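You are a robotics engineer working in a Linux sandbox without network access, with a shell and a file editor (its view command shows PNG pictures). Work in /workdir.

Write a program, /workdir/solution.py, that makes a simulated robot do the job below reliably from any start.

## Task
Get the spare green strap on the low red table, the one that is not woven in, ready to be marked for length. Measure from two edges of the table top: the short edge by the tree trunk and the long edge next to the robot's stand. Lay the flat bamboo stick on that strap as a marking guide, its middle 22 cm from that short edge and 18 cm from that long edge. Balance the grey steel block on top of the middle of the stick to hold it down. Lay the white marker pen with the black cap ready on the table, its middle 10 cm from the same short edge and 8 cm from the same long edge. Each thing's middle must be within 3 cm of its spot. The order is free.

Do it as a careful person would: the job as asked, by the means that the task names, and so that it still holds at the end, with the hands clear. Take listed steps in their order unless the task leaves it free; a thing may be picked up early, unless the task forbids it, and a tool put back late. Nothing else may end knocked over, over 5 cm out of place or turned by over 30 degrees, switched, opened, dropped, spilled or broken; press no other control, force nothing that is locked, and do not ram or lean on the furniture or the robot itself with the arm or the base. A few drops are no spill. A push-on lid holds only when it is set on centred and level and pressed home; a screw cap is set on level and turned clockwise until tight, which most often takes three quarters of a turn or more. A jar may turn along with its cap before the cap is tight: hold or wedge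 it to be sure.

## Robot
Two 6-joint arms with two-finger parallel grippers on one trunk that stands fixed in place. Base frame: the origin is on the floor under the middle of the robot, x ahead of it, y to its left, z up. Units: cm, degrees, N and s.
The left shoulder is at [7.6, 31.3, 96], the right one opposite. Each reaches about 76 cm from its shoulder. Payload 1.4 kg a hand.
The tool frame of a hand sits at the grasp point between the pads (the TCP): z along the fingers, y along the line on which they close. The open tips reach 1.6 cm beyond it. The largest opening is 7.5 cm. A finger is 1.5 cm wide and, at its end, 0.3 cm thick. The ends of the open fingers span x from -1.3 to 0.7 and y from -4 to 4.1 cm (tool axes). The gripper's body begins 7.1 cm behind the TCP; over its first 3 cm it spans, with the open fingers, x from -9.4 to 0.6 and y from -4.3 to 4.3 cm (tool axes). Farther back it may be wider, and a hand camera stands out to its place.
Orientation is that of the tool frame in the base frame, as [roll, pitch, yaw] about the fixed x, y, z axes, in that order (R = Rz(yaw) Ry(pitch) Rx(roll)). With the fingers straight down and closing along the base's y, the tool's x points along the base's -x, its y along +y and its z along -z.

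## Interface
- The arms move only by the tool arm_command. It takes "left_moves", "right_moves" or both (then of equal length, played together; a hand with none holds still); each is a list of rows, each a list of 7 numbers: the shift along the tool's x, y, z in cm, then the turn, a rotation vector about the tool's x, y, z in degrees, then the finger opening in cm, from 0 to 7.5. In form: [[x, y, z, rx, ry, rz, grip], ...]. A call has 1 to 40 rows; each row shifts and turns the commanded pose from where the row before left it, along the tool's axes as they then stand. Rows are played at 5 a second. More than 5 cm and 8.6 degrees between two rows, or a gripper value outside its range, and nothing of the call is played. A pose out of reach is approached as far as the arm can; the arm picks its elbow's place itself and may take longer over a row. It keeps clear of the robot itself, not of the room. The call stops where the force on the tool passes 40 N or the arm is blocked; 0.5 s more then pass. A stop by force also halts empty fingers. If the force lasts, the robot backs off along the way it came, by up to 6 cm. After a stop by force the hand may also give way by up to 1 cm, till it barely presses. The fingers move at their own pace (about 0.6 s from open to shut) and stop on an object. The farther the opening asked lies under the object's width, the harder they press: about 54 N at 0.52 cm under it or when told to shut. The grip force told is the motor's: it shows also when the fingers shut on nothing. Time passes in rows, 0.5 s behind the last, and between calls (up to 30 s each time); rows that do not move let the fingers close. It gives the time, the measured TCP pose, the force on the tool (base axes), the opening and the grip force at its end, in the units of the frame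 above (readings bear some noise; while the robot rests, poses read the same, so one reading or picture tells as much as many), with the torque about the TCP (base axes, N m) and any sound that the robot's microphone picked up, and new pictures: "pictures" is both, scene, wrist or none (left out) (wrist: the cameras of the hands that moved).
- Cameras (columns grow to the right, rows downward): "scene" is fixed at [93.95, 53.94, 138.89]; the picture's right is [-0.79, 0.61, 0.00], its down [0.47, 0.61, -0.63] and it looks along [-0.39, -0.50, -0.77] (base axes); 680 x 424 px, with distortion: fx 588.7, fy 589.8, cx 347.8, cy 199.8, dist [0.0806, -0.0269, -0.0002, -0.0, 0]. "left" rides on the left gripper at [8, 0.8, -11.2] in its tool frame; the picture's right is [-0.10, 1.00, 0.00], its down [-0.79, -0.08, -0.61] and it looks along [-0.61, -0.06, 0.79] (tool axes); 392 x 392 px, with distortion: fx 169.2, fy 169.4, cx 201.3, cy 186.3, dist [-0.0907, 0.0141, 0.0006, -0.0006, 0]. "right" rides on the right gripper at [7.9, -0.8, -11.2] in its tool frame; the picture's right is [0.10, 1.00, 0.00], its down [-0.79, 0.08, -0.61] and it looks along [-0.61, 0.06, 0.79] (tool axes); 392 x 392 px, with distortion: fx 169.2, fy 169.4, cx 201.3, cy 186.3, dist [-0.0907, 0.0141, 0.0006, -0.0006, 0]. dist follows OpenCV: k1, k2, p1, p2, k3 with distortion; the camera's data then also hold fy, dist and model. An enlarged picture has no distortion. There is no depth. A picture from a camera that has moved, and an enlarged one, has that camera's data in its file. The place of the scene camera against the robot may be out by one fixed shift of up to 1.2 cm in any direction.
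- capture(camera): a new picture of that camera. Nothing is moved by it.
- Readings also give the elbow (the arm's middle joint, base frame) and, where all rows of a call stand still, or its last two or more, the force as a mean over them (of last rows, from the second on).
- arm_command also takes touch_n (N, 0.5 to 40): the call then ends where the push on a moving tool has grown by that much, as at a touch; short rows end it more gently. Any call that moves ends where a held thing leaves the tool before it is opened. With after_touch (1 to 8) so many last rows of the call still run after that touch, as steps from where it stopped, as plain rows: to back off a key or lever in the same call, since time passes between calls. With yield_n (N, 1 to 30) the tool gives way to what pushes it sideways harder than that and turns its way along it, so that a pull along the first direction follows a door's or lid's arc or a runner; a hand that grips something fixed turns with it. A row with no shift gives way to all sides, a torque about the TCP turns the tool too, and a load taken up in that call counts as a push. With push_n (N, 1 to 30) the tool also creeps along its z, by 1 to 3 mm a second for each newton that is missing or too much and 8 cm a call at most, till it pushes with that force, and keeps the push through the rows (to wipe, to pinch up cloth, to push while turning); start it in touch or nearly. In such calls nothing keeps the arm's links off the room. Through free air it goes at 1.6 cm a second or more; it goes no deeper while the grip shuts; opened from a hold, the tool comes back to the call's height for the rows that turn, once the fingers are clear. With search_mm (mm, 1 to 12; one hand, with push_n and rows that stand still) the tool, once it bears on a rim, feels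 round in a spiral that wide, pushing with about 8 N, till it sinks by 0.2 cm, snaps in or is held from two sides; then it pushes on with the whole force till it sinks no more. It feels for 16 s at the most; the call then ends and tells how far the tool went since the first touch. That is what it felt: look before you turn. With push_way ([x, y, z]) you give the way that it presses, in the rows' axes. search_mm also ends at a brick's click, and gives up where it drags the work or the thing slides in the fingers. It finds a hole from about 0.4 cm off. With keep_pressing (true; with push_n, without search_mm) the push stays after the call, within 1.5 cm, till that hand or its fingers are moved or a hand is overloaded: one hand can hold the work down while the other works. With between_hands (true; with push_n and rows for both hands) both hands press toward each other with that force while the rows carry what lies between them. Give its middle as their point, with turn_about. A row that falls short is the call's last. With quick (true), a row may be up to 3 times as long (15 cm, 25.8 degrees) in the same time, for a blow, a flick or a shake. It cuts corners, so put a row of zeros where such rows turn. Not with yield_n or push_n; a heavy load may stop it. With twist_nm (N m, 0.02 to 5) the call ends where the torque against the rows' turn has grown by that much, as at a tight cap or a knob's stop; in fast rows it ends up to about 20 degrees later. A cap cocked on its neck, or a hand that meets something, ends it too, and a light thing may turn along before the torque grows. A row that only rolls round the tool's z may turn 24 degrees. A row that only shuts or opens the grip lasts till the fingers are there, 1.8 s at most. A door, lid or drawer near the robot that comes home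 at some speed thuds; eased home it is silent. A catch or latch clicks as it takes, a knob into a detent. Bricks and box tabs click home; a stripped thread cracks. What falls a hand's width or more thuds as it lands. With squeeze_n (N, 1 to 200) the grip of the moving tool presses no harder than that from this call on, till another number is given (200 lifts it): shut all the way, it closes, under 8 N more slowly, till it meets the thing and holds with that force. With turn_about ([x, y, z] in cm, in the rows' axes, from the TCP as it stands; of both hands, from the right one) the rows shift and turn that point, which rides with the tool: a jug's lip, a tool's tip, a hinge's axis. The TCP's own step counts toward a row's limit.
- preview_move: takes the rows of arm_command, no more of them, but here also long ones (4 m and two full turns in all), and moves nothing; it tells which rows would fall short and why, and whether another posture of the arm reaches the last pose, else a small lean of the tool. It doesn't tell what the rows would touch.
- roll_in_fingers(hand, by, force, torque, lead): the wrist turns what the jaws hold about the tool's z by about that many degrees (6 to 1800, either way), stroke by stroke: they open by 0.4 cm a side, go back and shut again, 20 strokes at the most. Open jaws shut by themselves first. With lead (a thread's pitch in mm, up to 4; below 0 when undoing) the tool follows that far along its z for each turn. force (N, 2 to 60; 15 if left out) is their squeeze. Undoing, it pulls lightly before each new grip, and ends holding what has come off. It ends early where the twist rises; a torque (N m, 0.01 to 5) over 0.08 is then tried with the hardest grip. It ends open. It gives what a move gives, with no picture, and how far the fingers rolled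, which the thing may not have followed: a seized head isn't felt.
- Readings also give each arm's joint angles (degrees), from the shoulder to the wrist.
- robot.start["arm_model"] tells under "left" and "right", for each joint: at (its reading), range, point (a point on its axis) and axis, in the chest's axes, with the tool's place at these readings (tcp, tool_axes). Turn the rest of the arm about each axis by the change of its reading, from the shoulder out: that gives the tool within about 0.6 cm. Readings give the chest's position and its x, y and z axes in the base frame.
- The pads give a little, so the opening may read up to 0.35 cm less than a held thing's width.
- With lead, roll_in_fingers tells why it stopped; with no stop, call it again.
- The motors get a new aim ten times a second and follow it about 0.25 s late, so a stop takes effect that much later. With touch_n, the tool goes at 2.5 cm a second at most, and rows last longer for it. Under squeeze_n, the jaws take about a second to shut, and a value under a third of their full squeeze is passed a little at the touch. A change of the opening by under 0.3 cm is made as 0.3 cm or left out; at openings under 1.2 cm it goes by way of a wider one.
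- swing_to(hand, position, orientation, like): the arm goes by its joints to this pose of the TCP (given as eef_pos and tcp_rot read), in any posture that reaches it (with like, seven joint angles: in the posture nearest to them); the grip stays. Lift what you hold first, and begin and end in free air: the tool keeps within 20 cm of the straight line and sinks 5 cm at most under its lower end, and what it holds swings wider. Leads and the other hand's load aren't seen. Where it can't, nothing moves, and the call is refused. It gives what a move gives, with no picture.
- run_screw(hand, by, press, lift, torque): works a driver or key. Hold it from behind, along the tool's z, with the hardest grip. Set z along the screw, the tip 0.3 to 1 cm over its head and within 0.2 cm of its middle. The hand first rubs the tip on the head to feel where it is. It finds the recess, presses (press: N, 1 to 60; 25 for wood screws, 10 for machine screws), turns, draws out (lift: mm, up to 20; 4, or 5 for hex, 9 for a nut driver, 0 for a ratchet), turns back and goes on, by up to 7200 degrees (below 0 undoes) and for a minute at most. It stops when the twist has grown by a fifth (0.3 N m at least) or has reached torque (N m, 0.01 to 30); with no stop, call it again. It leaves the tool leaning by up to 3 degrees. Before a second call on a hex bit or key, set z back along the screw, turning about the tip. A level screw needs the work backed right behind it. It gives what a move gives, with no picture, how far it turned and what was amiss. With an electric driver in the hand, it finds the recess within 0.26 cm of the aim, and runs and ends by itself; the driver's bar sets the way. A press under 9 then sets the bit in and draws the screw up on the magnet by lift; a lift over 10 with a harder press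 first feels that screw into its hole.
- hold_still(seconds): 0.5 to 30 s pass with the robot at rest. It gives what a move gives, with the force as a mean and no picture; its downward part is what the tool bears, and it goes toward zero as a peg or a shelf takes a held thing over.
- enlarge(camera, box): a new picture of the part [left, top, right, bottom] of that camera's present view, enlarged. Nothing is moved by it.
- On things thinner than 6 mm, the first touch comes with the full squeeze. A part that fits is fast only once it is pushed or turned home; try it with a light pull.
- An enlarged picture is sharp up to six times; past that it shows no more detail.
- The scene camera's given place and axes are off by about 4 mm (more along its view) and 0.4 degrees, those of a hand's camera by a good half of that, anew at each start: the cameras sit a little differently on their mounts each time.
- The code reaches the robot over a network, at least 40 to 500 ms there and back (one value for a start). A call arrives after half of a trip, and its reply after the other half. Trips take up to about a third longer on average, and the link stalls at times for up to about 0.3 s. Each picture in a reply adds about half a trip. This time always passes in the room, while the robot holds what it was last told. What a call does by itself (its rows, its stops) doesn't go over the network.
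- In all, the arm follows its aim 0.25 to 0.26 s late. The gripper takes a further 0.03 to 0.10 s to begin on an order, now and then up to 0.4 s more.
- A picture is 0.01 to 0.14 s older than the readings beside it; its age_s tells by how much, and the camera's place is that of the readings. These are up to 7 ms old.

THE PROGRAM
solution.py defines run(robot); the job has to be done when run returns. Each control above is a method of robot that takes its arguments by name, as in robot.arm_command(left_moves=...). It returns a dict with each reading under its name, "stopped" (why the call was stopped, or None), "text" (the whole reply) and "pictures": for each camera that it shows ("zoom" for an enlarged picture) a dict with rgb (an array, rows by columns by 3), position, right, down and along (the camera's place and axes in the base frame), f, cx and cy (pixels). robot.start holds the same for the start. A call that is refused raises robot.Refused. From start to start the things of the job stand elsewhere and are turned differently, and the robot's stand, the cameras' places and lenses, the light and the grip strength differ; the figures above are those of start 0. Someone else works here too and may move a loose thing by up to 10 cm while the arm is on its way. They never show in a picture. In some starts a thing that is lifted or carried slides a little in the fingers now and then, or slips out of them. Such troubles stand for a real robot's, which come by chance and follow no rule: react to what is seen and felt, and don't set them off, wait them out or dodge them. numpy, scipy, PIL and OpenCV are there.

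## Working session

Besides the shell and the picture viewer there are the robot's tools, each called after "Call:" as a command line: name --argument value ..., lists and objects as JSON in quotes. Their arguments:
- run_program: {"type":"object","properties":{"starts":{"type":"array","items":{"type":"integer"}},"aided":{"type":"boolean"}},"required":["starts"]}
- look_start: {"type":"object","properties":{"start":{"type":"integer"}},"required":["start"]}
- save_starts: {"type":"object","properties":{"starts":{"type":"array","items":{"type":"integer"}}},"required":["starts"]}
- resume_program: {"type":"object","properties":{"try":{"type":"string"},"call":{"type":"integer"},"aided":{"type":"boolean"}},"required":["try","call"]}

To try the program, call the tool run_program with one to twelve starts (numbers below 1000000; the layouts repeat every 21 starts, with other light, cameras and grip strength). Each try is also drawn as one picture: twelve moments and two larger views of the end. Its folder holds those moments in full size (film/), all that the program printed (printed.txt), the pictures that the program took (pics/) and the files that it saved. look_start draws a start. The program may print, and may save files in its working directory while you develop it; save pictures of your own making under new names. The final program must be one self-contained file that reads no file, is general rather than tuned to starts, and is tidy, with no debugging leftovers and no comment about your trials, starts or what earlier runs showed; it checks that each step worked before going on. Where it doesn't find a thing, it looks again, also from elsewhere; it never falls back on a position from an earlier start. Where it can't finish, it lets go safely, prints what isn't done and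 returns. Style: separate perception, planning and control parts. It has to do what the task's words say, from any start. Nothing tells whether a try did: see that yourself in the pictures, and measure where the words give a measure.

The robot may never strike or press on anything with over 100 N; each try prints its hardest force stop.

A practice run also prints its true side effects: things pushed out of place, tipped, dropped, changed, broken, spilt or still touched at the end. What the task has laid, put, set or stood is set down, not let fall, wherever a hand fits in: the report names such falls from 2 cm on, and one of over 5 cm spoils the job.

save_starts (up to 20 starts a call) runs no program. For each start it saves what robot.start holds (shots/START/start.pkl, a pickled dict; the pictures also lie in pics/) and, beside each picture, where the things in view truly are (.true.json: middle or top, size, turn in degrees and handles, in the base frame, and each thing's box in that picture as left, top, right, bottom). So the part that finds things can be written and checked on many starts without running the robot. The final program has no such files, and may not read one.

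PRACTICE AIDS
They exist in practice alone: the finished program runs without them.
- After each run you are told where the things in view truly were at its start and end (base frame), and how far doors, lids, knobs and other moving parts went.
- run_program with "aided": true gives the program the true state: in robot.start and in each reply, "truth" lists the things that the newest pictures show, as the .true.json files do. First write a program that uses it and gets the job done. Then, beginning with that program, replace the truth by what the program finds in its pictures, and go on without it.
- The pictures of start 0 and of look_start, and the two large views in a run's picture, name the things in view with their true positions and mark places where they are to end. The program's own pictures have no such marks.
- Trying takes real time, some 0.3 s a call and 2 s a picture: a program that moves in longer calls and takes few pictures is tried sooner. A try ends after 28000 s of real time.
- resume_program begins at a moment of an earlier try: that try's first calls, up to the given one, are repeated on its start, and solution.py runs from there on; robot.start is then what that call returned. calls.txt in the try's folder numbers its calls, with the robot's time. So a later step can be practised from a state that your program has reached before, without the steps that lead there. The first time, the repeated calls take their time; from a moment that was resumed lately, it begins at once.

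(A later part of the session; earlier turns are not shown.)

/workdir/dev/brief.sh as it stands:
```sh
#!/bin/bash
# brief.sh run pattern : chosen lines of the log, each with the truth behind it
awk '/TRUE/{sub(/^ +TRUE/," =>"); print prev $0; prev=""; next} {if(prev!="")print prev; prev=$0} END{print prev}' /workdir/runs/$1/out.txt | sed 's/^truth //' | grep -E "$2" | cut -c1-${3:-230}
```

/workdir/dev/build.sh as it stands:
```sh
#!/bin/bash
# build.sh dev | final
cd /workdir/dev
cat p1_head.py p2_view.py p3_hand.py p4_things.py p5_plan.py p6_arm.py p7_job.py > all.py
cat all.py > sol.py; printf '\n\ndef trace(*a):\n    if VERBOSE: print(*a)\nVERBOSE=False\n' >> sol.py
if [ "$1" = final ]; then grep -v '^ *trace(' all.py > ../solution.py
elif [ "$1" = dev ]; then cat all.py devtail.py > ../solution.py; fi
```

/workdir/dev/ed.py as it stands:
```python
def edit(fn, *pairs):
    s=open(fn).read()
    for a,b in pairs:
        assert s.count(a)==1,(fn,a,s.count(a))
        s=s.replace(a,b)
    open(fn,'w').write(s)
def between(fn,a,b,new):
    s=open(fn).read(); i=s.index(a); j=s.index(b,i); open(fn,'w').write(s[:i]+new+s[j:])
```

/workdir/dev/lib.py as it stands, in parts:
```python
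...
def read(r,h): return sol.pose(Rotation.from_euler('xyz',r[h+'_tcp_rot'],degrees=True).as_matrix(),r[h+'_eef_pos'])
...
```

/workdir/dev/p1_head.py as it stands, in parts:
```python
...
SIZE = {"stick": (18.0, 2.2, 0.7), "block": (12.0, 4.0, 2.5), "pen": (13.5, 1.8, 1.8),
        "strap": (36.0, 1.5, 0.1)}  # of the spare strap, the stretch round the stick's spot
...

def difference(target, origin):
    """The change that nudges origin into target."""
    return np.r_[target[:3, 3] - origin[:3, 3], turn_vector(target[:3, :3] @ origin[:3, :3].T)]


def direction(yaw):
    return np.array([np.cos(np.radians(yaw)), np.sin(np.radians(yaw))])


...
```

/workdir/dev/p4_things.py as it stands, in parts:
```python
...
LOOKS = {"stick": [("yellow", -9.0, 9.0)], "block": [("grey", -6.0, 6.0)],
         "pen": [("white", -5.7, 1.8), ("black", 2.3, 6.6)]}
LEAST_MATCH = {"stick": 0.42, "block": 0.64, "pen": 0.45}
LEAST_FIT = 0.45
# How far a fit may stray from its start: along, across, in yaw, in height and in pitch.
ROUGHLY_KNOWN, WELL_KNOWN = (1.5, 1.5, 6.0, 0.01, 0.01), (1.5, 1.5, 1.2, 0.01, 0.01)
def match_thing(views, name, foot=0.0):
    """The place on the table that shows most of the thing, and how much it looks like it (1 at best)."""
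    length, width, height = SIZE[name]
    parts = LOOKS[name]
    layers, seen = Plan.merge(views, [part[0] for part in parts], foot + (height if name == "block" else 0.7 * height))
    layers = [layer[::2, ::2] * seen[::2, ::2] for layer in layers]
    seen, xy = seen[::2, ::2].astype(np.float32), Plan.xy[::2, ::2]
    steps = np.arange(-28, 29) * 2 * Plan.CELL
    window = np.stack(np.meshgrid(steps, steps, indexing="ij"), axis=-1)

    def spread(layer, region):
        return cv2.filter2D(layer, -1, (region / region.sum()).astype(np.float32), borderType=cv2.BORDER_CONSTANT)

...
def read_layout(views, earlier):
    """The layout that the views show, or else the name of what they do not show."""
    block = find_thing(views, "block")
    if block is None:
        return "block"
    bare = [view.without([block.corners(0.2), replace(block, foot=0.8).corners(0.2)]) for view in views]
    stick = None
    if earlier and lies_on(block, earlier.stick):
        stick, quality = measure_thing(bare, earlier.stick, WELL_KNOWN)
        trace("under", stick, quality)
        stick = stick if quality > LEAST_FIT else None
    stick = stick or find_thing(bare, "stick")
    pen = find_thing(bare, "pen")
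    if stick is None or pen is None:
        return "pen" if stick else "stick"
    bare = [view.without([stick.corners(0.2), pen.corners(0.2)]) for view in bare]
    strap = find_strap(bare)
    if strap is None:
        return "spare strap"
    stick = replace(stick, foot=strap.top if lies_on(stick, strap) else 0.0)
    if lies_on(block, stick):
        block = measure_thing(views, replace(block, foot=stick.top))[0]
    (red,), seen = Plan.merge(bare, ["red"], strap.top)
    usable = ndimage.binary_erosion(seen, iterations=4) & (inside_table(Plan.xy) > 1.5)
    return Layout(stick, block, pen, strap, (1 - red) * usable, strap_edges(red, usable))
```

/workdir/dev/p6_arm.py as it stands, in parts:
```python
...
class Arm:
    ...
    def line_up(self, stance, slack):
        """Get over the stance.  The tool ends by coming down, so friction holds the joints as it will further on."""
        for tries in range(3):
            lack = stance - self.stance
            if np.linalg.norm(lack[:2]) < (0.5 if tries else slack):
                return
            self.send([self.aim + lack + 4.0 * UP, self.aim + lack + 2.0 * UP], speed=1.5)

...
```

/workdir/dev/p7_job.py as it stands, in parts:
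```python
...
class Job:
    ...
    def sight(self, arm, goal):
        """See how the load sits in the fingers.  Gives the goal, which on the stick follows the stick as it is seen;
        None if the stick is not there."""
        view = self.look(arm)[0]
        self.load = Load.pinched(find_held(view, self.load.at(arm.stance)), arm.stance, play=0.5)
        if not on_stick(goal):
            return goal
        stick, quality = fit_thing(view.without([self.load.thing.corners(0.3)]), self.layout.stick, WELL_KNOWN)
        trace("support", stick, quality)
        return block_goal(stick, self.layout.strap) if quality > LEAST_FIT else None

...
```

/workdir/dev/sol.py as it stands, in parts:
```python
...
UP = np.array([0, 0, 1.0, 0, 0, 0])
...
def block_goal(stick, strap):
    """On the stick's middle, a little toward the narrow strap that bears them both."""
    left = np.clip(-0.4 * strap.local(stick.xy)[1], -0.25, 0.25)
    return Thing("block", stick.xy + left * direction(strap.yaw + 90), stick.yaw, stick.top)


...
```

Call:
run_program --starts '[18,19,11]' --aided true

```text
start 18: the program ran to its end; ended at 422 s after 294 calls; force stops 0; side effects: none; picture: runs/015_start18/film.png
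truly, at the start (base frame, cm): bamboo packing stick middle [66.2, 10.9, 52.3], turned -180.0 degrees; red table top top [55.0, -15.0, 52.0], turned 88.0 degrees; steel weight middle [44.7, 11.6, 53.2], turned 90.0 degrees; marker pen middle [38.3, -31.1, 53.0], turned 90.0 degrees; spare strap on the red table middle [49.5, -5.3, 52.1], its own corners [[36.2, -10.7, 52.0], [60.9, -2.4, 52.0], [73.4, 4.6, 52.3], [24.5, -11.7, 52.4]], 100% lying open; low table middle [55.0, -15.0, 26.0], turned 88.0 degrees; second long strap on the red table middle [58.7, -25.8, 52.1], its own corners [[34.4, -30.6, 52.0], [83.4, -24.1, 52.3], [78.7, -22.9, 52.1], [50.7, -25.5, 52.1]], 100% lying open; fourth long strap on the red table middle [61.1, -21.6, 52.1], its own corners [[37.5, -23.4, 52.1], [84.8, -21.4, 51.9], [84.8, -19.9, 51.9], [37.4, -21.9, 52.1]], 100% lying open; third long strap on the red table middle [64.2, -23.4, 52.6], its own corners [[42.4, -25.6, 52.7], [86.2, -23.8, 52.8], [76.5, -22.0, 52.8], [49.3, -23.3, 52.7]], 100% lying open; first long strap on the red table middle [62.6, -27.0, 52.1], its own corners [[39.7, -30.3, 52.0], [85.7, -25.3, 51.5], [85.6, -23.8, 51.5], [39.5, -28.8, 52.0]], 100% lying open; far cross strap on the red table middle [61.8, -28.8, 52.2], its own corners [[63.4, -41.5, 52.0], [62.4, -18.7, 52.2], [59.2, -2.0, 52.2], [60.7, -55.6, 52.7]], 100% lying open; middle cross strap on the red table middle [64.8, -25.7, 52.1], its own corners [[65.9, -45.3, 52.1], [64.8, -6.1, 52.3], [63.4, -6.1, 52.3], [64.4, -45.3, 52.1]], 100% lying open; near cross strap on the red table middle [68.0, -22.9, 52.3], its own corners [[70.5, -41.7, 52.1], [67.1, -3.3, 52.2], [64.2, 3.2, 54.1], [69.1, -49.5, 52.9]], 100% lying open
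truly, at the end (base frame, cm): bamboo packing stick middle [51.2, -5.5, 52.4], turned -162.0 degrees; red table top top [55.0, -15.0, 52.0], turned 88.0 degrees; steel weight middle [51.1, -5.2, 54.0], turned 19.0 degrees; marker pen middle [41.9, 7.0, 52.9], turned 58.0 degrees; spare strap on the red table middle [49.6, -5.3, 52.1], its own corners [[36.3, -10.7, 52.0], [61.0, -2.4, 52.0], [73.5, 4.6, 52.3], [24.5, -11.6, 52.4]], 100% lying open; second long strap on the red table middle [58.7, -25.8, 52.1], its own corners [[34.4, -30.6, 52.1], [83.4, -24.1, 52.3], [78.7, -22.9, 52.1], [50.7, -25.5, 52.1]], 100% lying open; far cross strap on the red table middle [61.8, -28.8, 52.2], its own corners [[63.4, -41.5, 52.0], [62.4, -18.7, 52.2], [59.3, -2.0, 52.1], [60.7, -55.6, 52.7]], 100% lying open; fourth long strap on the red table middle [61.1, -21.6, 52.1], its own corners [[37.5, -23.4, 52.1], [84.8, -21.4, 51.9], [84.8, -19.9, 51.9], [37.4, -21.9, 52.1]], 100% lying open; first long strap on the red table middle [62.6, -27.0, 52.1], its own corners [[39.7, -30.3, 52.0], [85.7, -25.3, 51.5], [85.6, -23.8, 51.5], [39.5, -28.8, 52.0]], 100% lying open; low table middle [55.0, -15.0, 26.0], turned 88.0 degrees; third long strap on the red table middle [64.2, -23.4, 52.6], its own corners [[42.4, -25.6, 52.7], [86.2, -23.8, 52.8], [76.5, -22.0, 52.8], [49.3, -23.3, 52.7]], 100% lying open; middle cross strap on the red table middle [64.8, -25.7, 52.1], its own corners [[65.9, -45.3, 52.1], [64.8, -6.1, 52.3], [63.4, -6.1, 52.3], [64.4, -45.3, 52.1]], 100% lying open; near cross strap on the red table middle [68.0, -22.9, 52.3], its own corners [[70.5, -41.7, 52.1], [67.1, -3.3, 52.2], [64.2, 3.2, 54.1], [69.1, -49.5, 52.9]], 100% lying open
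Looking again: the stick is not where it was
Looking again: the block is not where it was
Looking again: the stick is not where it was
Looking again: the pen is not where it was
Done: the stick lies on the spare strap, the block is balanced on it and the pen lies ready.

start 19: the program ran to its end; ended at 473 s after 253 calls; force stops 0; side effects: none; picture: runs/015_start19/film.png
truly, at the start (base frame, cm): bamboo packing stick middle [58.1, 8.3, 52.3], turned -180.0 degrees; red table top top [50.0, -20.0, 52.0], turned 88.0 degrees; steel weight middle [33.7, 0.6, 53.2], turned 90.0 degrees; marker pen middle [44.5, -39.3, 52.9], turned 90.0 degrees; spare strap on the red table middle [44.5, -10.3, 52.1], its own corners [[31.2, -15.7, 52.0], [55.9, -7.4, 52.0], [68.4, -0.4, 52.3], [19.5, -16.7, 52.4]], 100% lying open; low table middle [50.0, -20.0, 26.0], turned 88.0 degrees; second long strap on the red table middle [53.7, -30.8, 52.1], its own corners [[29.4, -35.6, 52.1], [78.4, -29.1, 52.3], [73.7, -27.9, 52.1], [45.7, -30.5, 52.1]], 100% lying open; fourth long strap on the red table middle [56.1, -26.6, 52.1], its own corners [[32.5, -28.4, 52.1], [79.8, -26.4, 51.9], [79.8, -24.9, 51.9], [32.4, -26.9, 52.1]], 100% lying open; third long strap on the red table middle [59.2, -28.4, 52.6], its own corners [[37.4, -30.6, 52.7], [81.2, -28.8, 52.8], [71.5, -27.0, 52.8], [44.3, -28.3, 52.7]], 100% lying open; first long strap on the red table middle [57.6, -32.0, 52.1], its own corners [[34.7, -35.3, 52.0], [80.7, -30.3, 51.5], [80.6, -28.8, 51.5], [34.5, -33.8, 52.0]], 100% lying open; far cross strap on the red table middle [56.8, -33.8, 52.2], its own corners [[58.4, -46.5, 52.0], [57.4, -23.7, 52.2], [54.2, -7.0, 52.2], [55.7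, -60.6, 52.7]], 100% lying open; middle cross strap on the red table middle [59.8, -30.7, 52.1], its own corners [[60.9, -50.3, 52.1], [59.8, -11.1, 52.3], [58.4, -11.1, 52.3], [59.4, -50.3, 52.1]], 100% lying open; near cross strap on the red table middle [63.0, -27.9, 52.3], its own corners [[65.5, -46.7, 52.1], [62.1, -8.3, 52.2], [59.2, -1.8, 54.1], [64.1, -54.5, 52.9]], 100% lying open
truly, at the end (base frame, cm): bamboo packing stick middle [46.2, -10.1, 52.4], turned -162.0 degrees; red table top top [50.0, -20.0, 52.0], turned 88.0 degrees; steel weight middle [46.4, -10.0, 54.0], turned 18.0 degrees; marker pen middle [36.4, 1.3, 52.9], turned -121.0 degrees; spare strap on the red table middle [44.7, -10.2, 52.1], its own corners [[31.4, -15.6, 52.0], [56.1, -7.4, 52.0], [68.7, -0.4, 52.3], [19.6, -16.5, 52.4]], 100% lying open; second long strap on the red table middle [53.7, -30.8, 52.1], its own corners [[29.4, -35.6, 52.1], [78.4, -29.1, 52.3], [73.7, -27.9, 52.1], [45.7, -30.5, 52.1]], 100% lying open; far cross strap on the red table middle [56.9, -33.8, 52.2], its own corners [[58.4, -46.5, 52.0], [57.4, -23.7, 52.2], [54.4, -7.0, 52.1], [55.6, -60.6, 52.7]], 100% lying open; fourth long strap on the red table middle [56.1, -26.6, 52.1], its own corners [[32.5, -28.4, 52.1], [79.8, -26.4, 51.9], [79.8, -24.9, 51.9], [32.5, -26.9, 52.1]], 100% lying open; first long strap on the red table middle [57.6, -31.9, 52.1], its own corners [[34.7, -35.2, 52.0], [80.7, -30.3, 51.5], [80.6, -28.8, 51.5], [34.5, -33.7, 52.0]], 100% lying open; low table middle [50.0, -20.0, 26.0], turned 88.0 degrees; third long strap on the red table middle [59.2, -28.4, 52.6], its own corners [[37.4, -30.6, 52.7], [81.2, -28.8, 52.8], [71.5, -27.0, 52.8], [44.3, -28.3, 52.7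]], 100% lying open; middle cross strap on the red table middle [59.8, -30.7, 52.2], its own corners [[60.9, -50.3, 52.1], [59.9, -11.0, 52.3], [58.4, -11.1, 52.3], [59.4, -50.3, 52.1]], 100% lying open; near cross strap on the red table middle [63.0, -27.9, 52.3], its own corners [[65.5, -46.7, 52.1], [62.1, -8.3, 52.2], [59.2, -1.8, 54.1], [64.1, -54.5, 52.9]], 100% lying open
Looking again: the block is not where it was
Looking again: the stick is not where it was
Looking again: the pen is not where it was
Done: the stick lies on the spare strap, the block is balanced on it and the pen lies ready.

start 11: the program ran to its end; ended at 395 s after 290 calls; force stops 0; side effects: none; picture: runs/015_start11/film.png
truly, at the start (base frame, cm): bamboo packing stick middle [62.7, 14.0, 52.3], turned -180.0 degrees; red table top top [55.0, -10.0, 52.0], turned 88.0 degrees; steel weight middle [47.3, -4.8, 53.3], turned 90.0 degrees; marker pen middle [40.4, -31.6, 52.9], turned 90.0 degrees; second long strap on the red table middle [58.7, -20.8, 52.1], its own corners [[34.4, -25.6, 52.1], [83.4, -19.1, 52.3], [78.7, -17.9, 52.1], [50.7, -20.5, 52.1]], 100% lying open; far cross strap on the red table middle [61.8, -23.8, 52.2], its own corners [[63.4, -36.5, 52.0], [62.4, -13.7, 52.2], [59.2, 3.0, 52.2], [60.7, -50.6, 52.7]], 100% lying open; fourth long strap on the red table middle [61.1, -16.6, 52.1], its own corners [[37.5, -18.4, 52.1], [84.8, -16.4, 51.9], [84.8, -14.9, 51.9], [37.4, -16.9, 52.1]], 100% lying open; first long strap on the red table middle [62.6, -22.0, 52.1], its own corners [[39.7, -25.3, 52.0], [85.7, -20.3, 51.5], [85.6, -18.8, 51.5], [39.5, -23.8, 52.0]], 100% lying open; low table middle [55.0, -10.0, 26.0], turned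 88.0 degrees; third long strap on the red table middle [64.2, -18.4, 52.6], its own corners [[42.4, -20.6, 52.7], [86.2, -18.8, 52.8], [76.5, -17.0, 52.8], [49.3, -18.3, 52.7]], 100% lying open; middle cross strap on the red table middle [64.8, -20.7, 52.1], its own corners [[65.9, -40.3, 52.1], [64.8, -1.1, 52.3], [63.4, -1.1, 52.3], [64.4, -40.3, 52.1]], 100% lying open; spare strap on the red table middle [49.5, -0.3, 52.1], its own corners [[36.2, -5.7, 52.0], [60.9, 2.6, 52.1], [73.4, 9.6, 52.3], [24.5, -6.7, 52.4]], 100% lying open; near cross strap on the red table middle [68.0, -17.9, 52.3], its own corners [[70.5, -36.7, 52.1], [67.1, 1.7, 52.2], [64.2, 8.2, 54.1], [69.1, -44.5, 52.9]], 100% lying open
truly, at the end (base frame, cm): bamboo packing stick middle [51.1, 0.1, 52.4], turned -160.0 degrees; red table top top [55.0, -10.0, 52.0], turned 88.0 degrees; steel weight middle [51.8, 0.2, 54.0], turned 20.0 degrees; marker pen middle [42.0, 11.9, 52.9], turned -121.0 degrees; spare strap on the red table middle [49.4, -0.2, 52.1], its own corners [[36.1, -5.7, 52.0], [60.8, 2.6, 52.0], [73.3, 9.6, 52.3], [24.4, -6.6, 52.4]], 100% lying open; second long strap on the red table middle [58.8, -21.7, 52.1], its own corners [[34.5, -25.8, 52.1], [83.5, -20.6, 52.0], [78.9, -19.3, 52.0], [50.8, -21.1, 52.1]], 100% lying open; far cross strap on the red table middle [61.9, -24.7, 52.2], its own corners [[63.2, -37.4, 52.0], [62.7, -14.6, 52.2], [59.9, 2.1, 52.2], [60.1, -51.4, 52.7]], 100% lying open; fourth long strap on the red table middle [61.4, -17.4, 52.1], its own corners [[37.7, -18.7, 52.1], [85.1, -17.9, 51.9], [85.1, -16.4, 51.9], [37.7, -17.2, 52.1]], 100% lying open; first long strap on the red table middle [62.7, -22.8, 52.1], its own corners [[39.7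, -25.3, 52.0], [85.8, -22.0, 51.3], [85.8, -20.5, 51.3], [39.6, -23.8, 52.0]], 100% lying open; low table middle [55.0, -10.0, 26.0], turned 88.0 degrees; third long strap on the red table middle [64.4, -19.3, 52.6], its own corners [[42.5, -20.9, 52.6], [86.4, -20.4, 52.8], [76.8, -18.3, 52.8], [49.5, -18.9, 52.6]], 100% lying open; middle cross strap on the red table middle [64.9, -21.7, 52.2], its own corners [[65.5, -41.3, 52.1], [65.5, -2.0, 52.3], [64.0, -2.1, 52.3], [64.0, -41.3, 52.1]], 100% lying open; near cross strap on the red table middle [68.2, -19.0, 52.3], its own corners [[70.3, -37.8, 52.1], [67.8, 0.6, 52.2], [65.1, 7.2, 54.1], [68.7, -45.6, 52.9]], 100% lying open
Looking again: the block is not where it was
Looking again: the stick is not where it was
Looking again: the pen is not where it was
Done: the stick lies on the spare strap, the block is balanced on it and the pen lies ready.
```

```bash
cd /workdir/dev; for r in 18 19 11; do echo == $r; ./brief.sh 015_start$r '^(fake|support|miss [^0]|miss 0.[1-9]|interrupted|down block)' 170; done
```

```text
== 18
fake stick(7.13,26.80 y3.9 f0.00)
interrupted the stick is not where it was
miss -0.25
fake block(-16.61,26.32 y91.4 f0.00)
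interrupted the block is not where it was
fake stick(-8.06,5.02 y20.5 f0.10)
support stick(-8.06,5.02 y20.5 f0.10) 0.00
down block(-11.88,26.60 y90.5 f-0.23) block(-11.75,26.16 y90.7 f-0.00) => s(-4.1,9.3 y-160 f0.15 t0) b(-11.7,26.7 y91 f0.05 t2) p(-16.1,-16.7 y92 f0.10 t1) strap(-30.6,2.
interrupted the stick is not where it was
down block(-14.10,20.06 y-105.8 f-0.02) block(-14.00,20.00 y75.0 f0.00) => s(-4.1,9.3 y-160 f0.15 t0) b(-13.8,19.8 y74 f0.15 t1) p(-16.1,-16.7 y92 f0.10 t1) strap(-30.6,2
support stick(-4.39,9.18 y20.6 f0.10) 0.89
support stick(-4.26,9.01 y20.6 f0.10) 1.00
down block(-4.74,9.12 y20.9 f0.45) block(-4.32,9.16 y20.6 f0.80) => s(-4.1,9.4 y-160 f0.05 t1) b(-4.2,9.6 y21 f0.75 t1) p(-16.1,-16.7 y92 f0.10 t1) strap(-30.6,2.3 18.5,1
support stick(-4.13,8.98 y20.7 f0.10) 1.00
miss 0.10
fake pen(-18.25,-18.87 y91.8 f-0.00)
interrupted the pen is not where it was
== 19
fake stick(7.31,26.13 y1.5 f0.00)
miss -0.10
fake block(-7.20,19.32 y74.9 f0.00)
interrupted the block is not where it was
fake stick(-1.13,8.71 y18.9 f0.10)
support stick(-1.64,10.20 y18.8 f0.10) 0.46
support stick(-1.57,10.00 y18.8 f0.10) 0.41
down block(-17.28,20.54 y91.8 f-0.11) block(-17.34,20.70 y91.6 f-0.00) => s(-4.3,9.7 y-159 f0.15 t0) b(-17.1,20.2 y92 f0.05 t1) p(-4.8,-19.5 y92 f-0.00 t0) strap(-30.6,2.
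interrupted the stick is not where it was
support stick(-4.26,9.47 y20.5 f0.10) 1.00
support stick(-4.27,9.24 y20.6 f0.10) 1.00
down block(-3.98,9.47 y20.2 f0.40) block(-4.28,9.27 y20.6 f0.80) => s(-4.1,9.8 y-160 f0.05 t0) b(-3.9,9.8 y20 f0.75 t0) p(-4.8,-19.5 y92 f-0.00 t0) strap(-30.5,2.4 18.7,1
support stick(-4.10,9.44 y20.5 f0.10) 1.00
fake pen(-4.64,-23.11 y110.8 f0.00)
interrupted the pen is not where it was
== 11
fake block(-15.92,8.79 y89.4 f0.00)
interrupted the block is not where it was
down block(-7.50,-1.68 y14.5 f-0.12) block(-8.00,-2.00 y15.0 f0.00) => s(6.9,24.3 y-178 f-0.05 t0) b(-7.1,-1.5 y14 f0.05 t1) p(-13.8,-22.1 y92 f-0.00 t0) strap(-30.6,2.3 
fake stick(4.85,23.58 y6.7 f0.00)
miss -0.24
fake stick(-1.44,6.38 y17.6 f0.10)
support stick(-1.44,6.38 y17.6 f0.10) 0.00
down block(-7.52,-1.54 y13.7 f-0.45) block(-7.53,-1.55 y13.7 f0.00) => s(-3.6,9.3 y-162 f0.15 t0) b(-7.4,-1.7 y14 f-0.05 t0) p(-13.8,-22.1 y92 f-0.00 t0) strap(-30.6,2.3 
interrupted the stick is not where it was
miss 0.21
support stick(-4.26,9.83 y21.7 f0.10) 0.66
support stick(-4.23,9.52 y21.8 f0.10) 1.00
down block(-3.93,9.73 y22.1 f0.38) block(-4.22,9.50 y21.8 f0.80) => s(-4.3,10.0 y-158 f0.05 t0) b(-3.6,10.1 y22 f0.75 t0) p(-13.8,-22.1 y92 f-0.00 t0) strap(-30.7,2.3 18.
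support stick(-4.23,9.50 y21.7 f0.10) 1.00
miss -0.00
fake pen(-9.43,-19.35 y92.0 f-0.00)
interrupted the pen is not where it was
```

```bash
cd /workdir/dev; grep -h '^support' ../runs/01[0-4]*/out.txt | awk '{print $NF}' | sort -n | tr '\n' ' '; echo; grep -h '^under' ../runs/01[0-5]*/out.txt | awk '{print $NF}' | sort -n | tr '\n' ' '; echo; grep -h '^truth held' ../runs/01[2-5]*/out.txt | awk '{print $6}' | sort -n | head -20 | tr '\n' ' '; echo;  grep -h 'look#' ../runs/01[0-5]*/out.txt | awk '{print $3}' | sort | head -30 | tr '\n' ' '
```

```text
0.79 0.92 0.94 0.95 0.95 0.95 0.95 0.95 0.96 0.96 0.96 0.96 0.97 0.98 0.98 0.99 1.00 1.00 1.00 1.00 1.00 1.00 1.00 1.00 1.00 1.00 1.00 1.00 1.00 1.00 1.00 1.00 1.00 1.00 1.00 1.00 1.00 1.00 1.00 1.00 1.00 1.00 1.00 1.00 1.00 1.00 1.00 1.00 1.00 1.00 1.00 1.00 1.00 1.00 1.00 1.00 1.00 1.00 1.00 1.00 1.00 1.00 1.00 
0.82 0.86 0.89 0.89 0.89 0.90 0.90 0.94 0.94 0.94 0.94 0.94 0.95 0.95 0.95 0.95 0.97 0.97 0.97 1.00 1.00 1.00 1.00 1.00 1.00 1.00 1.00 1.00 1.00 1.00 1.00 1.00 1.00 1.00 1.00 1.00 1.00 1.00 1.00 1.00 1.00 1.00 1.00 1.00 1.00 1.00 1.00 1.00 1.00 1.00 1.00 1.01 
0.53 0.55 0.73 0.75 0.77 0.77 0.79 0.82 0.82 0.82 0.83 0.83 0.84 0.84 0.84 0.84 0.84 0.85 0.85 0.85 
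q0.38 q0.40 q0.41 q0.48 q0.48 q0.55 q0.57 q0.59 q0.59 q0.60 q0.60 q0.61 q0.62 q0.63 q0.64 q0.64 q0.65 q0.65 q0.66 q0.66 q0.66 q0.66 q0.66 q0.66 q0.67 q0.67 q0.67 q0.67 q0.67 q0.67 
```

```bash
cd /workdir/dev; python - <<'E'
from ed import *
edit('p4_things.py',("LEAST_FIT = 0.45\n","LEAST_FIT, GOOD_FIT = 0.45, 0.6     # shares of a model's edges that are found in the picture\n"),
("stick = stick if quality > LEAST_FIT else None","stick = stick if quality > GOOD_FIT else None"))
edit('p7_job.py',("return block_goal(stick, self.layout.strap) if quality > LEAST_FIT else None","return block_goal(stick, self.layout.strap) if quality > GOOD_FIT else None"))
edit('p6_arm.py',("self.aim + lack + 4.0 * UP, self.aim + lack + 2.0 * UP","self.aim + lack + 3.5 * UP, self.aim + lack + 1.8 * UP"))
E
cat p2_view.py p3_hand.py
```

```text
# ------------------------------------------------------------------ perception

def ramp(value, low, high):
    return np.clip((value - low) / (high - low), 0, 1)


def colour_classes(rgb):
    """For each pixel, how much it looks like the red top, a green strap, bamboo, white or black."""
    image = cv2.GaussianBlur(rgb.astype(np.float32), (0, 0), 0.6)
    r, g, b = cv2.split(image)
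    level = r + g + 20
    redness = (r - g - 1.5 * np.maximum(g - b, 0)) / level
    nearby = cv2.blur(cv2.dilate(cv2.blur(redness, (3, 3)), np.ones((11, 11), np.uint8)), (11, 11))
    red = ramp(redness / np.maximum(nearby, 0.25), 0.2, 0.7)
    green = ramp((g - r) / level, 0.05, 0.16)
    yellow = ramp((np.minimum(r, g) - b) / level, 0.045, 0.095) * ramp(r - g, -8, 4) * (1 - red)
    grey = np.clip(1 - red - green - yellow, 0, 1)
    table_level = np.median(r[redness > 0.25]) if np.any(redness > 0.25) else 150.0
    light = g / table_level
    return {"red": red, "green": green, "yellow": yellow, "grey": grey,
            "white": grey * ramp(light, 0.45, 0.8), "black": ramp(r / table_level, 0.7, 0.45) * (1 - green) * ramp(redness, 0.4, 0.2)}


def sample(image, pixels):
    return ndimage.map_coordinates(image, [pixels[..., 1], pixels[..., 0]], order=1, mode="nearest")


class View:
    """A picture with its camera's pose, its colour classes and the part that nothing hides."""

    def __init__(self, picture):
        self.rgb = picture["rgb"]
        self.focal = np.array([picture["f"], picture.get("fy", picture["f"])])
        self.centre = np.array([picture["cx"], picture["cy"]])
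        self.lens = np.array(picture.get("dist", np.zeros(5)), float)
        self.pose = camera_pose(picture)
        self.colour = colour_classes(self.rgb)
        self.clear = np.zeros(self.rgb.shape[:2], np.uint8)
        self.clear[2:-2, 2:-2] = 1

    @property
    def eye(self):
        return self.pose[:3, 3]

    def project(self, points, camera=None):
        camera = self.pose if camera is None else camera
        local = (points - camera[:3, 3]) @ camera[:3, :3]
        flat = local[..., :2] / np.maximum(local[..., 2:], 1e-3)
        flat = flat / np.maximum(np.linalg.norm(flat, axis=-1, keepdims=True) / 2.5, 1)
        x, y = flat[..., 0], flat[..., 1]
        k1, k2, p1, p2, k3 = self.lens
        r2 = x * x + y * y
        gain = 1 + r2 * (k1 + r2 * (k2 + r2 * k3))
        bent = np.stack([x * gain + 2 * p1 * x * y + p2 * (r2 + 2 * x * x),
                         y * gain + 2 * p2 * x * y + p1 * (r2 + 2 * y * y)], axis=-1)
        return bent * self.focal + self.centre

    def cast(self, pixels, z):
        """Where the rays through these pixels meet the level z."""
        bent = ((np.asarray(pixels, float) - self.centre) / self.focal).reshape(-1, 1, 2)
        flat = cv2.undistortPoints(bent, np.eye(3), self.lens).reshape(-1, 2)
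        rays = at_height(flat, 1.0) @ self.pose[:3, :3].T
        return self.eye + rays * ((z - self.eye[2]) / np.minimum(rays[:, 2:], -1e-3))

    def shows(self, pixels):
        rows = np.clip(np.rint(pixels[..., 1]).astype(int), 0, self.clear.shape[0] - 1)
        columns = np.clip(np.rint(pixels[..., 0]).astype(int), 0, self.clear.shape[1] - 1)
        return self.clear[rows, columns] > 0

    def outline(self, corners):
        """The mask of a convex body."""
        mask = np.zeros_like(self.clear)
        pairs = corners[:, None, None] + (corners[None, :, None] - corners[:, None, None]) * np.linspace(0, 1, 5)[:, None]
        points = pairs.reshape(-1, 3)
        points = points[(points - self.eye) @ self.pose[:3, 2] > 0.5]
        if len(points) > 2:
            cv2.fillConvexPoly(mask, cv2.convexHull(np.rint(self.project(points)).astype(np.int32)), 1)
        return mask

    def masked(self, keep):
        view = copy(self)
        view.clear = self.clear * keep
        return view

    def without(self, bodies):
        """The view less these convex bodies and a little round them."""
        covered = sum((self.outline(corners) for corners in bodies), np.zeros_like(self.clear))
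        return self.masked(cv2.dilate(covered, np.ones((7, 7), np.uint8)) == 0)

    def over_table(self):
        """The view less all that has the floor or the room behind it."""
        pixels = np.indices(self.clear.shape)[::-1].reshape(2, -1).T
        return self.masked(inside_table(self.cast(pixels, 0.0)).reshape(self.clear.shape) > 0.3)


def camera_pose(picture):
    axes = np.array([picture["right"], picture["down"], picture["along"]], float).T
    return pose(Rotation.from_matrix(axes).as_matrix(), picture["position"])


@dataclass
class Edges:
    """Points on edges, each with the edge's run and the way from its inner to its outer side."""
    points: np.ndarray
    run: np.ndarray
    outward: np.ndarray

    def __add__(self, other):
        return Edges(*(np.vstack(pair) for pair in zip(vars(self).values(), vars(other).values())))

    def __getitem__(self, which):
        return Edges(*(part[which] for part in vars(self).values()))

    def moved(self, matrix):
        return Edges(apply(matrix, self.points), self.run @ matrix[:3, :3].T, self.outward @ matrix[:3, :3].T)

    @staticmethod
    def level(points, outward):
        outward = at_height(outward, 0.0)
        return Edges(np.asarray(points, float), np.cross([0, 0, 1.0], outward), outward)


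def find_edges(view, field, edges, camera, reach, swell):
    """Look across each expected edge, by up to reach cm, for where the field falls outward.

    Gives the pixels found, the edges' normals in the picture, the pixels per cm and the trust in each."""
    pixels = view.project(edges.points, camera)
    run = view.project(edges.points + 0.1 * edges.run, camera) - pixels
    normal = run[:, ::-1] * [1, -1] / (np.linalg.norm(run, axis=1, keepdims=True) + 1e-9)
    scale = 10 * np.sum((view.project(edges.points + 0.1 * edges.outward, camera) - pixels) * normal, axis=1)
    normal, scale = normal * np.sign(scale)[:, None], np.abs(scale)
    pixels = pixels + swell * normal
    span = np.clip(reach * scale, 2, 30)
    share = np.linspace(-1, 1, 25)
    line = pixels[:, None] + (span[:, None] * share)[..., None] * normal[:, None]
    step = normal[:, None] * np.clip(0.12 * scale, 1.2, 3)[:, None, None]
    fall = (sample(field, line - step) - sample(field, line + step)) * view.shows(line - step) * view.shows(line + step)
    best = np.argmax(fall * (1 - 0.4 * share ** 2), axis=1)
    strength = fall[np.arange(len(best)), best]
    apart = np.abs(share - share[best][:, None]) * span[:, None]
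    weight = np.maximum(fall - 0.6 * strength[:, None], 0) * (apart < 2.5 * np.linalg.norm(step, axis=-1)) + 1e-9
    offset = span * (weight @ share) / weight.sum(axis=1)
    trust = ramp(strength, 0.2, 0.5) * view.shows(pixels) * (scale > 0.7)
    return pixels + offset[:, None] * normal, normal, scale, trust


def fit_edges(view, field, model, start, spread, reaches, slack=0.1):
    """Fit model(x) -> (edges, camera pose) to a picture, x being drawn to 0 within spread.

    Blur makes all edges seem to lie a little in or out; that swell is fitted along with x.
    Gives x and the share of the edges in view that were found where the model has them."""
    x, spread = np.r_[start, 0.0], np.r_[spread, 1.0]
    for reach in reaches:
        edges, camera = model(x[:-1])
        found, normal, scale, trust = find_edges(view, field, edges, camera, reach, x[-1])
        noise = np.hypot(0.5, max(slack, 0.3 * reach) * scale)

        def misfit(values):
            moved, moved_camera = model(values[:-1])
            return (np.sum((view.project(moved.points, moved_camera) - found) * normal, axis=1) + values[-1]) / noise

        error = misfit(x)
        slope = np.stack([(misfit(x + 0.01 * unit) - error) / 0.01 for unit in np.eye(len(x))], axis=1)
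        change = np.zeros(len(x))
        for softness in (12, 6, 3, 2, 2):
            weight = 0.25 * trust / (1 + (error + slope @ change) ** 2 / softness) ** 2
            change = -np.linalg.solve(slope.T * weight @ slope + np.diag(spread ** -2.0),
                                      slope.T @ (weight * error) + x / spread ** 2)
        x = x + change
    in_view = view.shows(view.project(edges.points, camera)) & (scale > 0.7)
    matched = trust * (np.abs(error + slope @ change) < 2)
    return x[:-1], matched.sum() / max(in_view.sum(), 12)


def search(score, spread, rounds=6, count=300):
    """The x near 0 with the best score, by a cloud of trials that shrinks round the best ones."""
    random = np.random.default_rng(0)
    best = np.zeros((1, len(spread)))
    for stage in range(rounds):
        parents = best[random.integers(len(best), size=count * (3 if stage == 0 else 1))]
        trials = np.vstack([best, parents + random.normal(size=parents.shape) * spread * 0.62 ** stage])
        best = trials[np.argsort([-score(x) for x in trials])[:max(24 - 4 * stage, 4)]]
    return best[0]


def table_edges(eye):
    """The table's outline as seen from a point: the top's far edges, the skirt's foot on the near sides."""
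    half = TOP / 2 - CORNER_RADIUS
    core, outward = [], []
    for quarter in range(4):
        out, ahead = direction(90 * quarter), direction(90 * quarter + 90)
        reach = np.abs(ahead) @ half
        for along in np.linspace(-reach, reach, int(reach * 1.5)):
            core.append(out * half + ahead * along)
            outward.append(out)
        for angle in (18, 36, 54, 72):
            core.append((out + ahead) * half)
            outward.append(direction(90 * quarter + angle))
    core, outward = np.array(core), np.array(outward)
    facing = np.sum((eye[:2] - core) * outward, axis=1) > CORNER_RADIUS
    return Edges.level(at_height(core + outward * CORNER_RADIUS, np.where(facing, -SKIRT_DEPTH, -0.2)), outward)


def edge_contrast(view, red, edges, camera, step):
    inner = view.project(edges.points - step * edges.outward, camera)
    outer = view.project(edges.points + step * edges.outward, camera)
    seen = view.shows(inner) & view.shows(outer)
    return np.sum((sample(red, inner) - sample(red, outer)) * seen) / (seen.sum() + 0.15 * len(seen))


def find_table(picture):
    """The table's frame in the base frame, from a picture of the scene camera, and how well it fits."""
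    view = View(picture)
    red = view.colour["red"]
    solid = cv2.morphologyEx((red > 0.5).astype(np.uint8), cv2.MORPH_CLOSE, np.ones((19, 19), np.uint8))
    solid = cv2.morphologyEx(solid, cv2.MORPH_OPEN, cv2.getStructuringElement(cv2.MORPH_ELLIPSE, (41, 41)))
    count, labels, stats, _ = cv2.connectedComponentsWithStats(solid)
    if count < 2:
        return None, 0.0
    pixels = np.argwhere(labels == 1 + np.argmax(stats[1:, cv2.CC_STAT_AREA]))[::15, ::-1]
    shadow = cv2.convexHull(view.cast(pixels, 0.0)[:, :2].astype(np.float32))
    corners = cv2.boxPoints(cv2.minAreaRect(shadow))
    middle = at_height(corners.mean(axis=0), 0.0)
    middle = view.eye + (middle - view.eye) * np.sqrt(np.prod(TOP + 1) / cv2.contourArea(shadow))
    ray = (middle - view.eye) / np.linalg.norm(middle - view.eye)
    side = bearing(middle) + wrap(bearing(corners[1] - corners[0]) - bearing(middle), 90)
    soft = cv2.GaussianBlur(red, (0, 0), 2)

    def frame(x):
        return pose(turn([0, 0, side + x[3]]), middle + np.r_[x[:2], 0] + x[2] * ray)

    def model(x):
        return edges, np.linalg.inv(frame(x)) @ view.pose

    def score(x):
        return sum(edge_contrast(view, soft, *model(x), step) for step in (1.0, 3.0))

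    edges = table_edges(apply(np.linalg.inv(frame(np.zeros(4))), view.eye))
    x = search(score, np.array([3.0, 3.0, 6.0, 6.0]))
    edges = table_edges(model(x)[1][:3, 3])
    x, quality = fit_edges(view, red, model, x, np.full(4, 30.0), (1.5, 1.0, 0.7, 0.5), slack=0.2)
    return frame(x), quality


def hand_parts(opening):
    """The two fingers and the gripper's body, each as the corners of a convex solid in the tool's frame."""
    inner = opening / 2
    fingers = [np.vstack([box_corners((-0.9, 0.4), side * np.array([inner, inner + 0.3]), (1.6,)),
                          box_corners((-5.8, -0.2), side * np.array([inner - 0.3, inner + 3.6]), (-6.6,))])
               for side in (-1, 1)]
    return fingers + [box_corners((-9.4, 0.8), (-6.5, 6.5), (-7.1, -16.0))]


def settle_view(view, landmarks, pivot, spread):
    """A hand camera's pose corrected so that the table's edges and landmarks fall in place, and how well they do."""
    guess, red = view.pose, view.colour["red"]
    landmarks = table_edges(view.eye) + landmarks if landmarks else table_edges(view.eye)
    landmarks = landmarks[(landmarks.points - view.eye) @ guess[:3, 2] > 3.0]
    few = landmarks[::max(len(landmarks.points) // 250, 1)]
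    soft = cv2.GaussianBlur(red, (0, 0), 1.5)

    def model(x):
        return landmarks, nudged(guess, x, pivot)

    def score(x):
        camera = nudged(guess, x, pivot)
        return sum(edge_contrast(view, soft, few, camera, step) for step in (0.6, 2.0)) - 0.01 * np.sum((x / spread) ** 2)

    trials = [fit_edges(view, red, model, x, spread, (1.2, 0.9, 0.7, 0.5, 0.4), slack=0.12)
              for x in (np.zeros(6), search(score, spread))]
    x, quality = max(trials, key=lambda trial: trial[1])
    return nudged(guess, x, pivot), quality


class Plan:
    """A raster over the table top, for pictures redrawn as seen from straight above."""
    CELL = 0.2
    xs, ys = (np.arange(-half, half, 0.2) for half in TOP / 2 + 4)
    xy = np.stack(np.meshgrid(xs, ys, indexing="ij"), axis=-1)

    @classmethod
    def draw(cls, view, names, z):
        """The named colour classes at level z, and how well the view shows each cell."""
        points = at_height(cls.xy, z)
        pixels = view.project(points).astype(np.float32)
        ray = view.eye - points
        weight = view.shows(pixels) * view.focal[0] * ray[..., 2] / np.sum(ray ** 2, axis=-1)
        return [cv2.remap(view.colour[name], pixels, None, cv2.INTER_LINEAR) for name in names], weight.astype(np.float32) ** 2

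    @classmethod
    def merge(cls, views, names, z):
        drawn = [cls.draw(view, names, z) for view in views]
        total = sum(weight for _, weight in drawn)
        return [sum(layers[k] * weight for layers, weight in drawn) / (total + 1e-6) for k in range(len(names))], total > 1.0

    @classmethod
    def at(cls, layer, xy):
        return sample(layer, (np.asarray(xy)[..., ::-1] - [cls.ys[0], cls.xs[0]]) / cls.CELL)
```

```bash
cd /workdir/dev; ./build.sh final; cd ..; python -m pyflakes solution.py 2>&1 | head; python -c "import ast;ast.parse(open('solution.py').read())"; grep -n "trace\|open(\|pickle\|print(" solution.py; awk 'length>135' solution.py | wc -l; wc -l solution.py; python - <<'E'
import ast,re
src=open('/workdir/solution.py').read()
names=set()
for n in ast.walk(ast.parse(src)):
    if isinstance(n,(ast.FunctionDef,ast.ClassDef)): names.add(n.name)
    if isinstance(n,ast.Name) and isinstance(n.ctx,ast.Store) and n.id.isupper(): names.add(n.id)
    if isinstance(n,ast.Attribute) and isinstance(n.ctx,ast.Store): names.add(n.attr)
print([n for n in names if len(re.findall(r'\b'+n+r'\b',src))<2])
for f in ast.walk(ast.parse(src)):
    if isinstance(f,ast.FunctionDef):
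        st={n.id for n in ast.walk(f) if isinstance(n,ast.Name) and isinstance(n.ctx,ast.Store)}|{a.arg for a in f.args.args}
        ld={n.id for n in ast.walk(f) if isinstance(n,ast.Name) and isinstance(n.ctx,ast.Load)}
        if st-ld-{'_','self'}: print(f.name,st-ld)
E
sed -n '/^# -* the job/,$p' solution.py | sed -n '95,190p'
```

```text
python3.13: No module named pyflakes
1164:                print(f"Looking again: {reason}")
1313:        print(f"Stopped: {reason}")
1315:        print(f"Not done: {TASKS[name]}.")
1317:        print("Done: the stick lies on the spare strap, the block is balanced on it and the pen lies ready.")
0
1317 solution.py
['difference', '__add__', '__getitem__']
match_thing {'length', '_', 'width'}
        finally:
            self.let_go(arm)

    def look(self, arm):
        things = self.layout.others(self.load.thing.name) + [self.load.at(arm.stance)] if self.load else self.layout.others()
        return arm.look(self.layout.landmarks, things)

    def take(self, arm, move):
        """Come down on the thing, looking at it twice on the way, and pinch it."""
        thing, name = move.thing, move.thing.name
        stance = move.take.stance(thing)
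        arm.go(stance + 13.0 * UP, stance + 5.5 * UP)
        for height, speed in ((SIZE[name][2] + 1.2, 1.2), (0.9, 0.6)):
            view, located = self.look(arm)
            thing = find_again(view, thing)
            if thing is None:
                self.close_views = [view] if located else []
                raise Interrupted(f"the {name} is not where it was")
            stance = move.take.stance(thing)
            arm.approach(stance + height * UP, OPENING[name], speed)
        arm.approach(stance + (STRAP_CLEARANCE if name == "stick" and thing.foot > 0.05 else 0.0) * UP, speed=0.25)
        if arm.stance[2] > stance[2] + 1.2:
            raise Interrupted(f"the fingers did not get down beside the {name}")
        if not arm.pinch(SQUEEZE[name], HELD_WIDTH[name]):
            raise Interrupted(f"the fingers did not shut on the {name}")
        self.load = Load.pinched(replace(thing, yaw=arm.stance[3]), arm.stance, play=0.0)

    def carry(self, arm, goal, heading):
        """Lift the load and bring it over the goal."""
        arm.bear(WEIGHT[goal.name])
        start = np.r_[arm.stance[:4], self.load.stance[4:]]
        route = carry_route(self.table, arm.hand, self.load, start, self.load.stance_for(goal, heading),
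                            self.layout.others(goal.name))
        arm.rise(max(route[0][2] - start[2] - 1.0, 0.0))
        for stance in route:
            arm.go(stance, speed=CARRY_SPEED[goal.name])

    def sight(self, arm, goal):
        """See how the load sits in the fingers.  Gives the goal, which on the stick follows the stick as it is seen;
        None if the stick is not there."""
        view = self.look(arm)[0]
        self.load = Load.pinched(find_held(view, self.load.at(arm.stance)), arm.stance, play=0.5)
        if not on_stick(goal):
            return goal
        stick, quality = fit_thing(view.without([self.load.thing.corners(0.3)]), self.layout.stick, WELL_KNOWN)
        return block_goal(stick, self.layout.strap) if quality > GOOD_FIT else None

    def set_down(self, arm, goal, heading):
        """Lower the load onto the goal, looking twice on the way, and let go; False if the stick is not there for it.

        What is stacked is lifted and lowered again, with an allowance, if it is seen to stand off the middle."""
        stacked, allowance = goal.foot > 0.05, 0.0
        for tries_left in (2, 1, 0):
            for slack, least in ((0.0, 1.1), (0.9, STRAP_CLEARANCE if goal.name == "stick" else TILL_TOUCH)):
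                seen = self.sight(arm, goal)
                if seen is None:
                    return False
                stance = self.load.stance_for(seen.shifted(0.0, allowance), heading)
                arm.line_up(stance, slack)
                arm.lower(stance, least, slack=0.15 if stacked else 0.6)
            if goal.name != "stick":
                arm.relax()
            seen = self.sight(arm, goal) if stacked and tries_left else None
            miss = seen.local(self.load.thing.xy)[1] if seen else 0.0
            if abs(miss) < 0.33:
                break
            allowance -= 0.6 * np.clip(miss, -0.6, 0.6)
            arm.bear(WEIGHT[goal.name])
            arm.rise(2.0)
        self.load = None
        arm.release(1.7)
        return True

    def let_go(self, arm):
        """Set down what is still held, right where it is, open the fingers and rise."""
        load, self.load = self.load, None
        try:
            if load and arm.held_width:
                arm.lower(arm.stance - load.at(arm.stance).foot * UP, TILL_TOUCH, slack=1.0)
                arm.relax()
        finally:
            if arm.opening == 0.0:
                arm.release(0.7)
            arm.rise(2.0)
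            arm.shift(9.0 * UP, speed=2.5)


def run(robot):
    job = Job(robot)
    try:
        job.work()
    except (Stuck, Interrupted, robot.Refused) as reason:
        print(f"Stopped: {reason}")
    for name in job.undone:
        print(f"Not done: {TASKS[name]}.")
    if not job.undone:
```

```bash
cd /workdir/dev; python - <<'E'
from ed import *
between('p1_head.py','def difference(','def direction(','')
edit('p4_things.py',('''    length, width, height = SIZE[name]
    parts = LOOKS[name]
''','''    height, parts = SIZE[name][2], LOOKS[name]
'''))
E
./build.sh final; cd ..; python -c "import solution"; sed -n 50,62p solution.py; md5sum solution.py
```

```text
def nudged(matrix, change, pivot=None):
    """The pose shifted by change[:3] and turned by change[3:] about the pivot (its own origin)."""
    pivot = matrix[:3, 3] if pivot is None else pivot
    rotation = turn(change[3:])
    return pose(rotation, pivot - rotation @ pivot + change[:3]) @ matrix


def direction(yaw):
    return np.array([np.cos(np.radians(yaw)), np.sin(np.radians(yaw))])


def bearing(vector):
30e2ac8b69eaf9e47bdbb4b9dbcbfe60  solution.py
```

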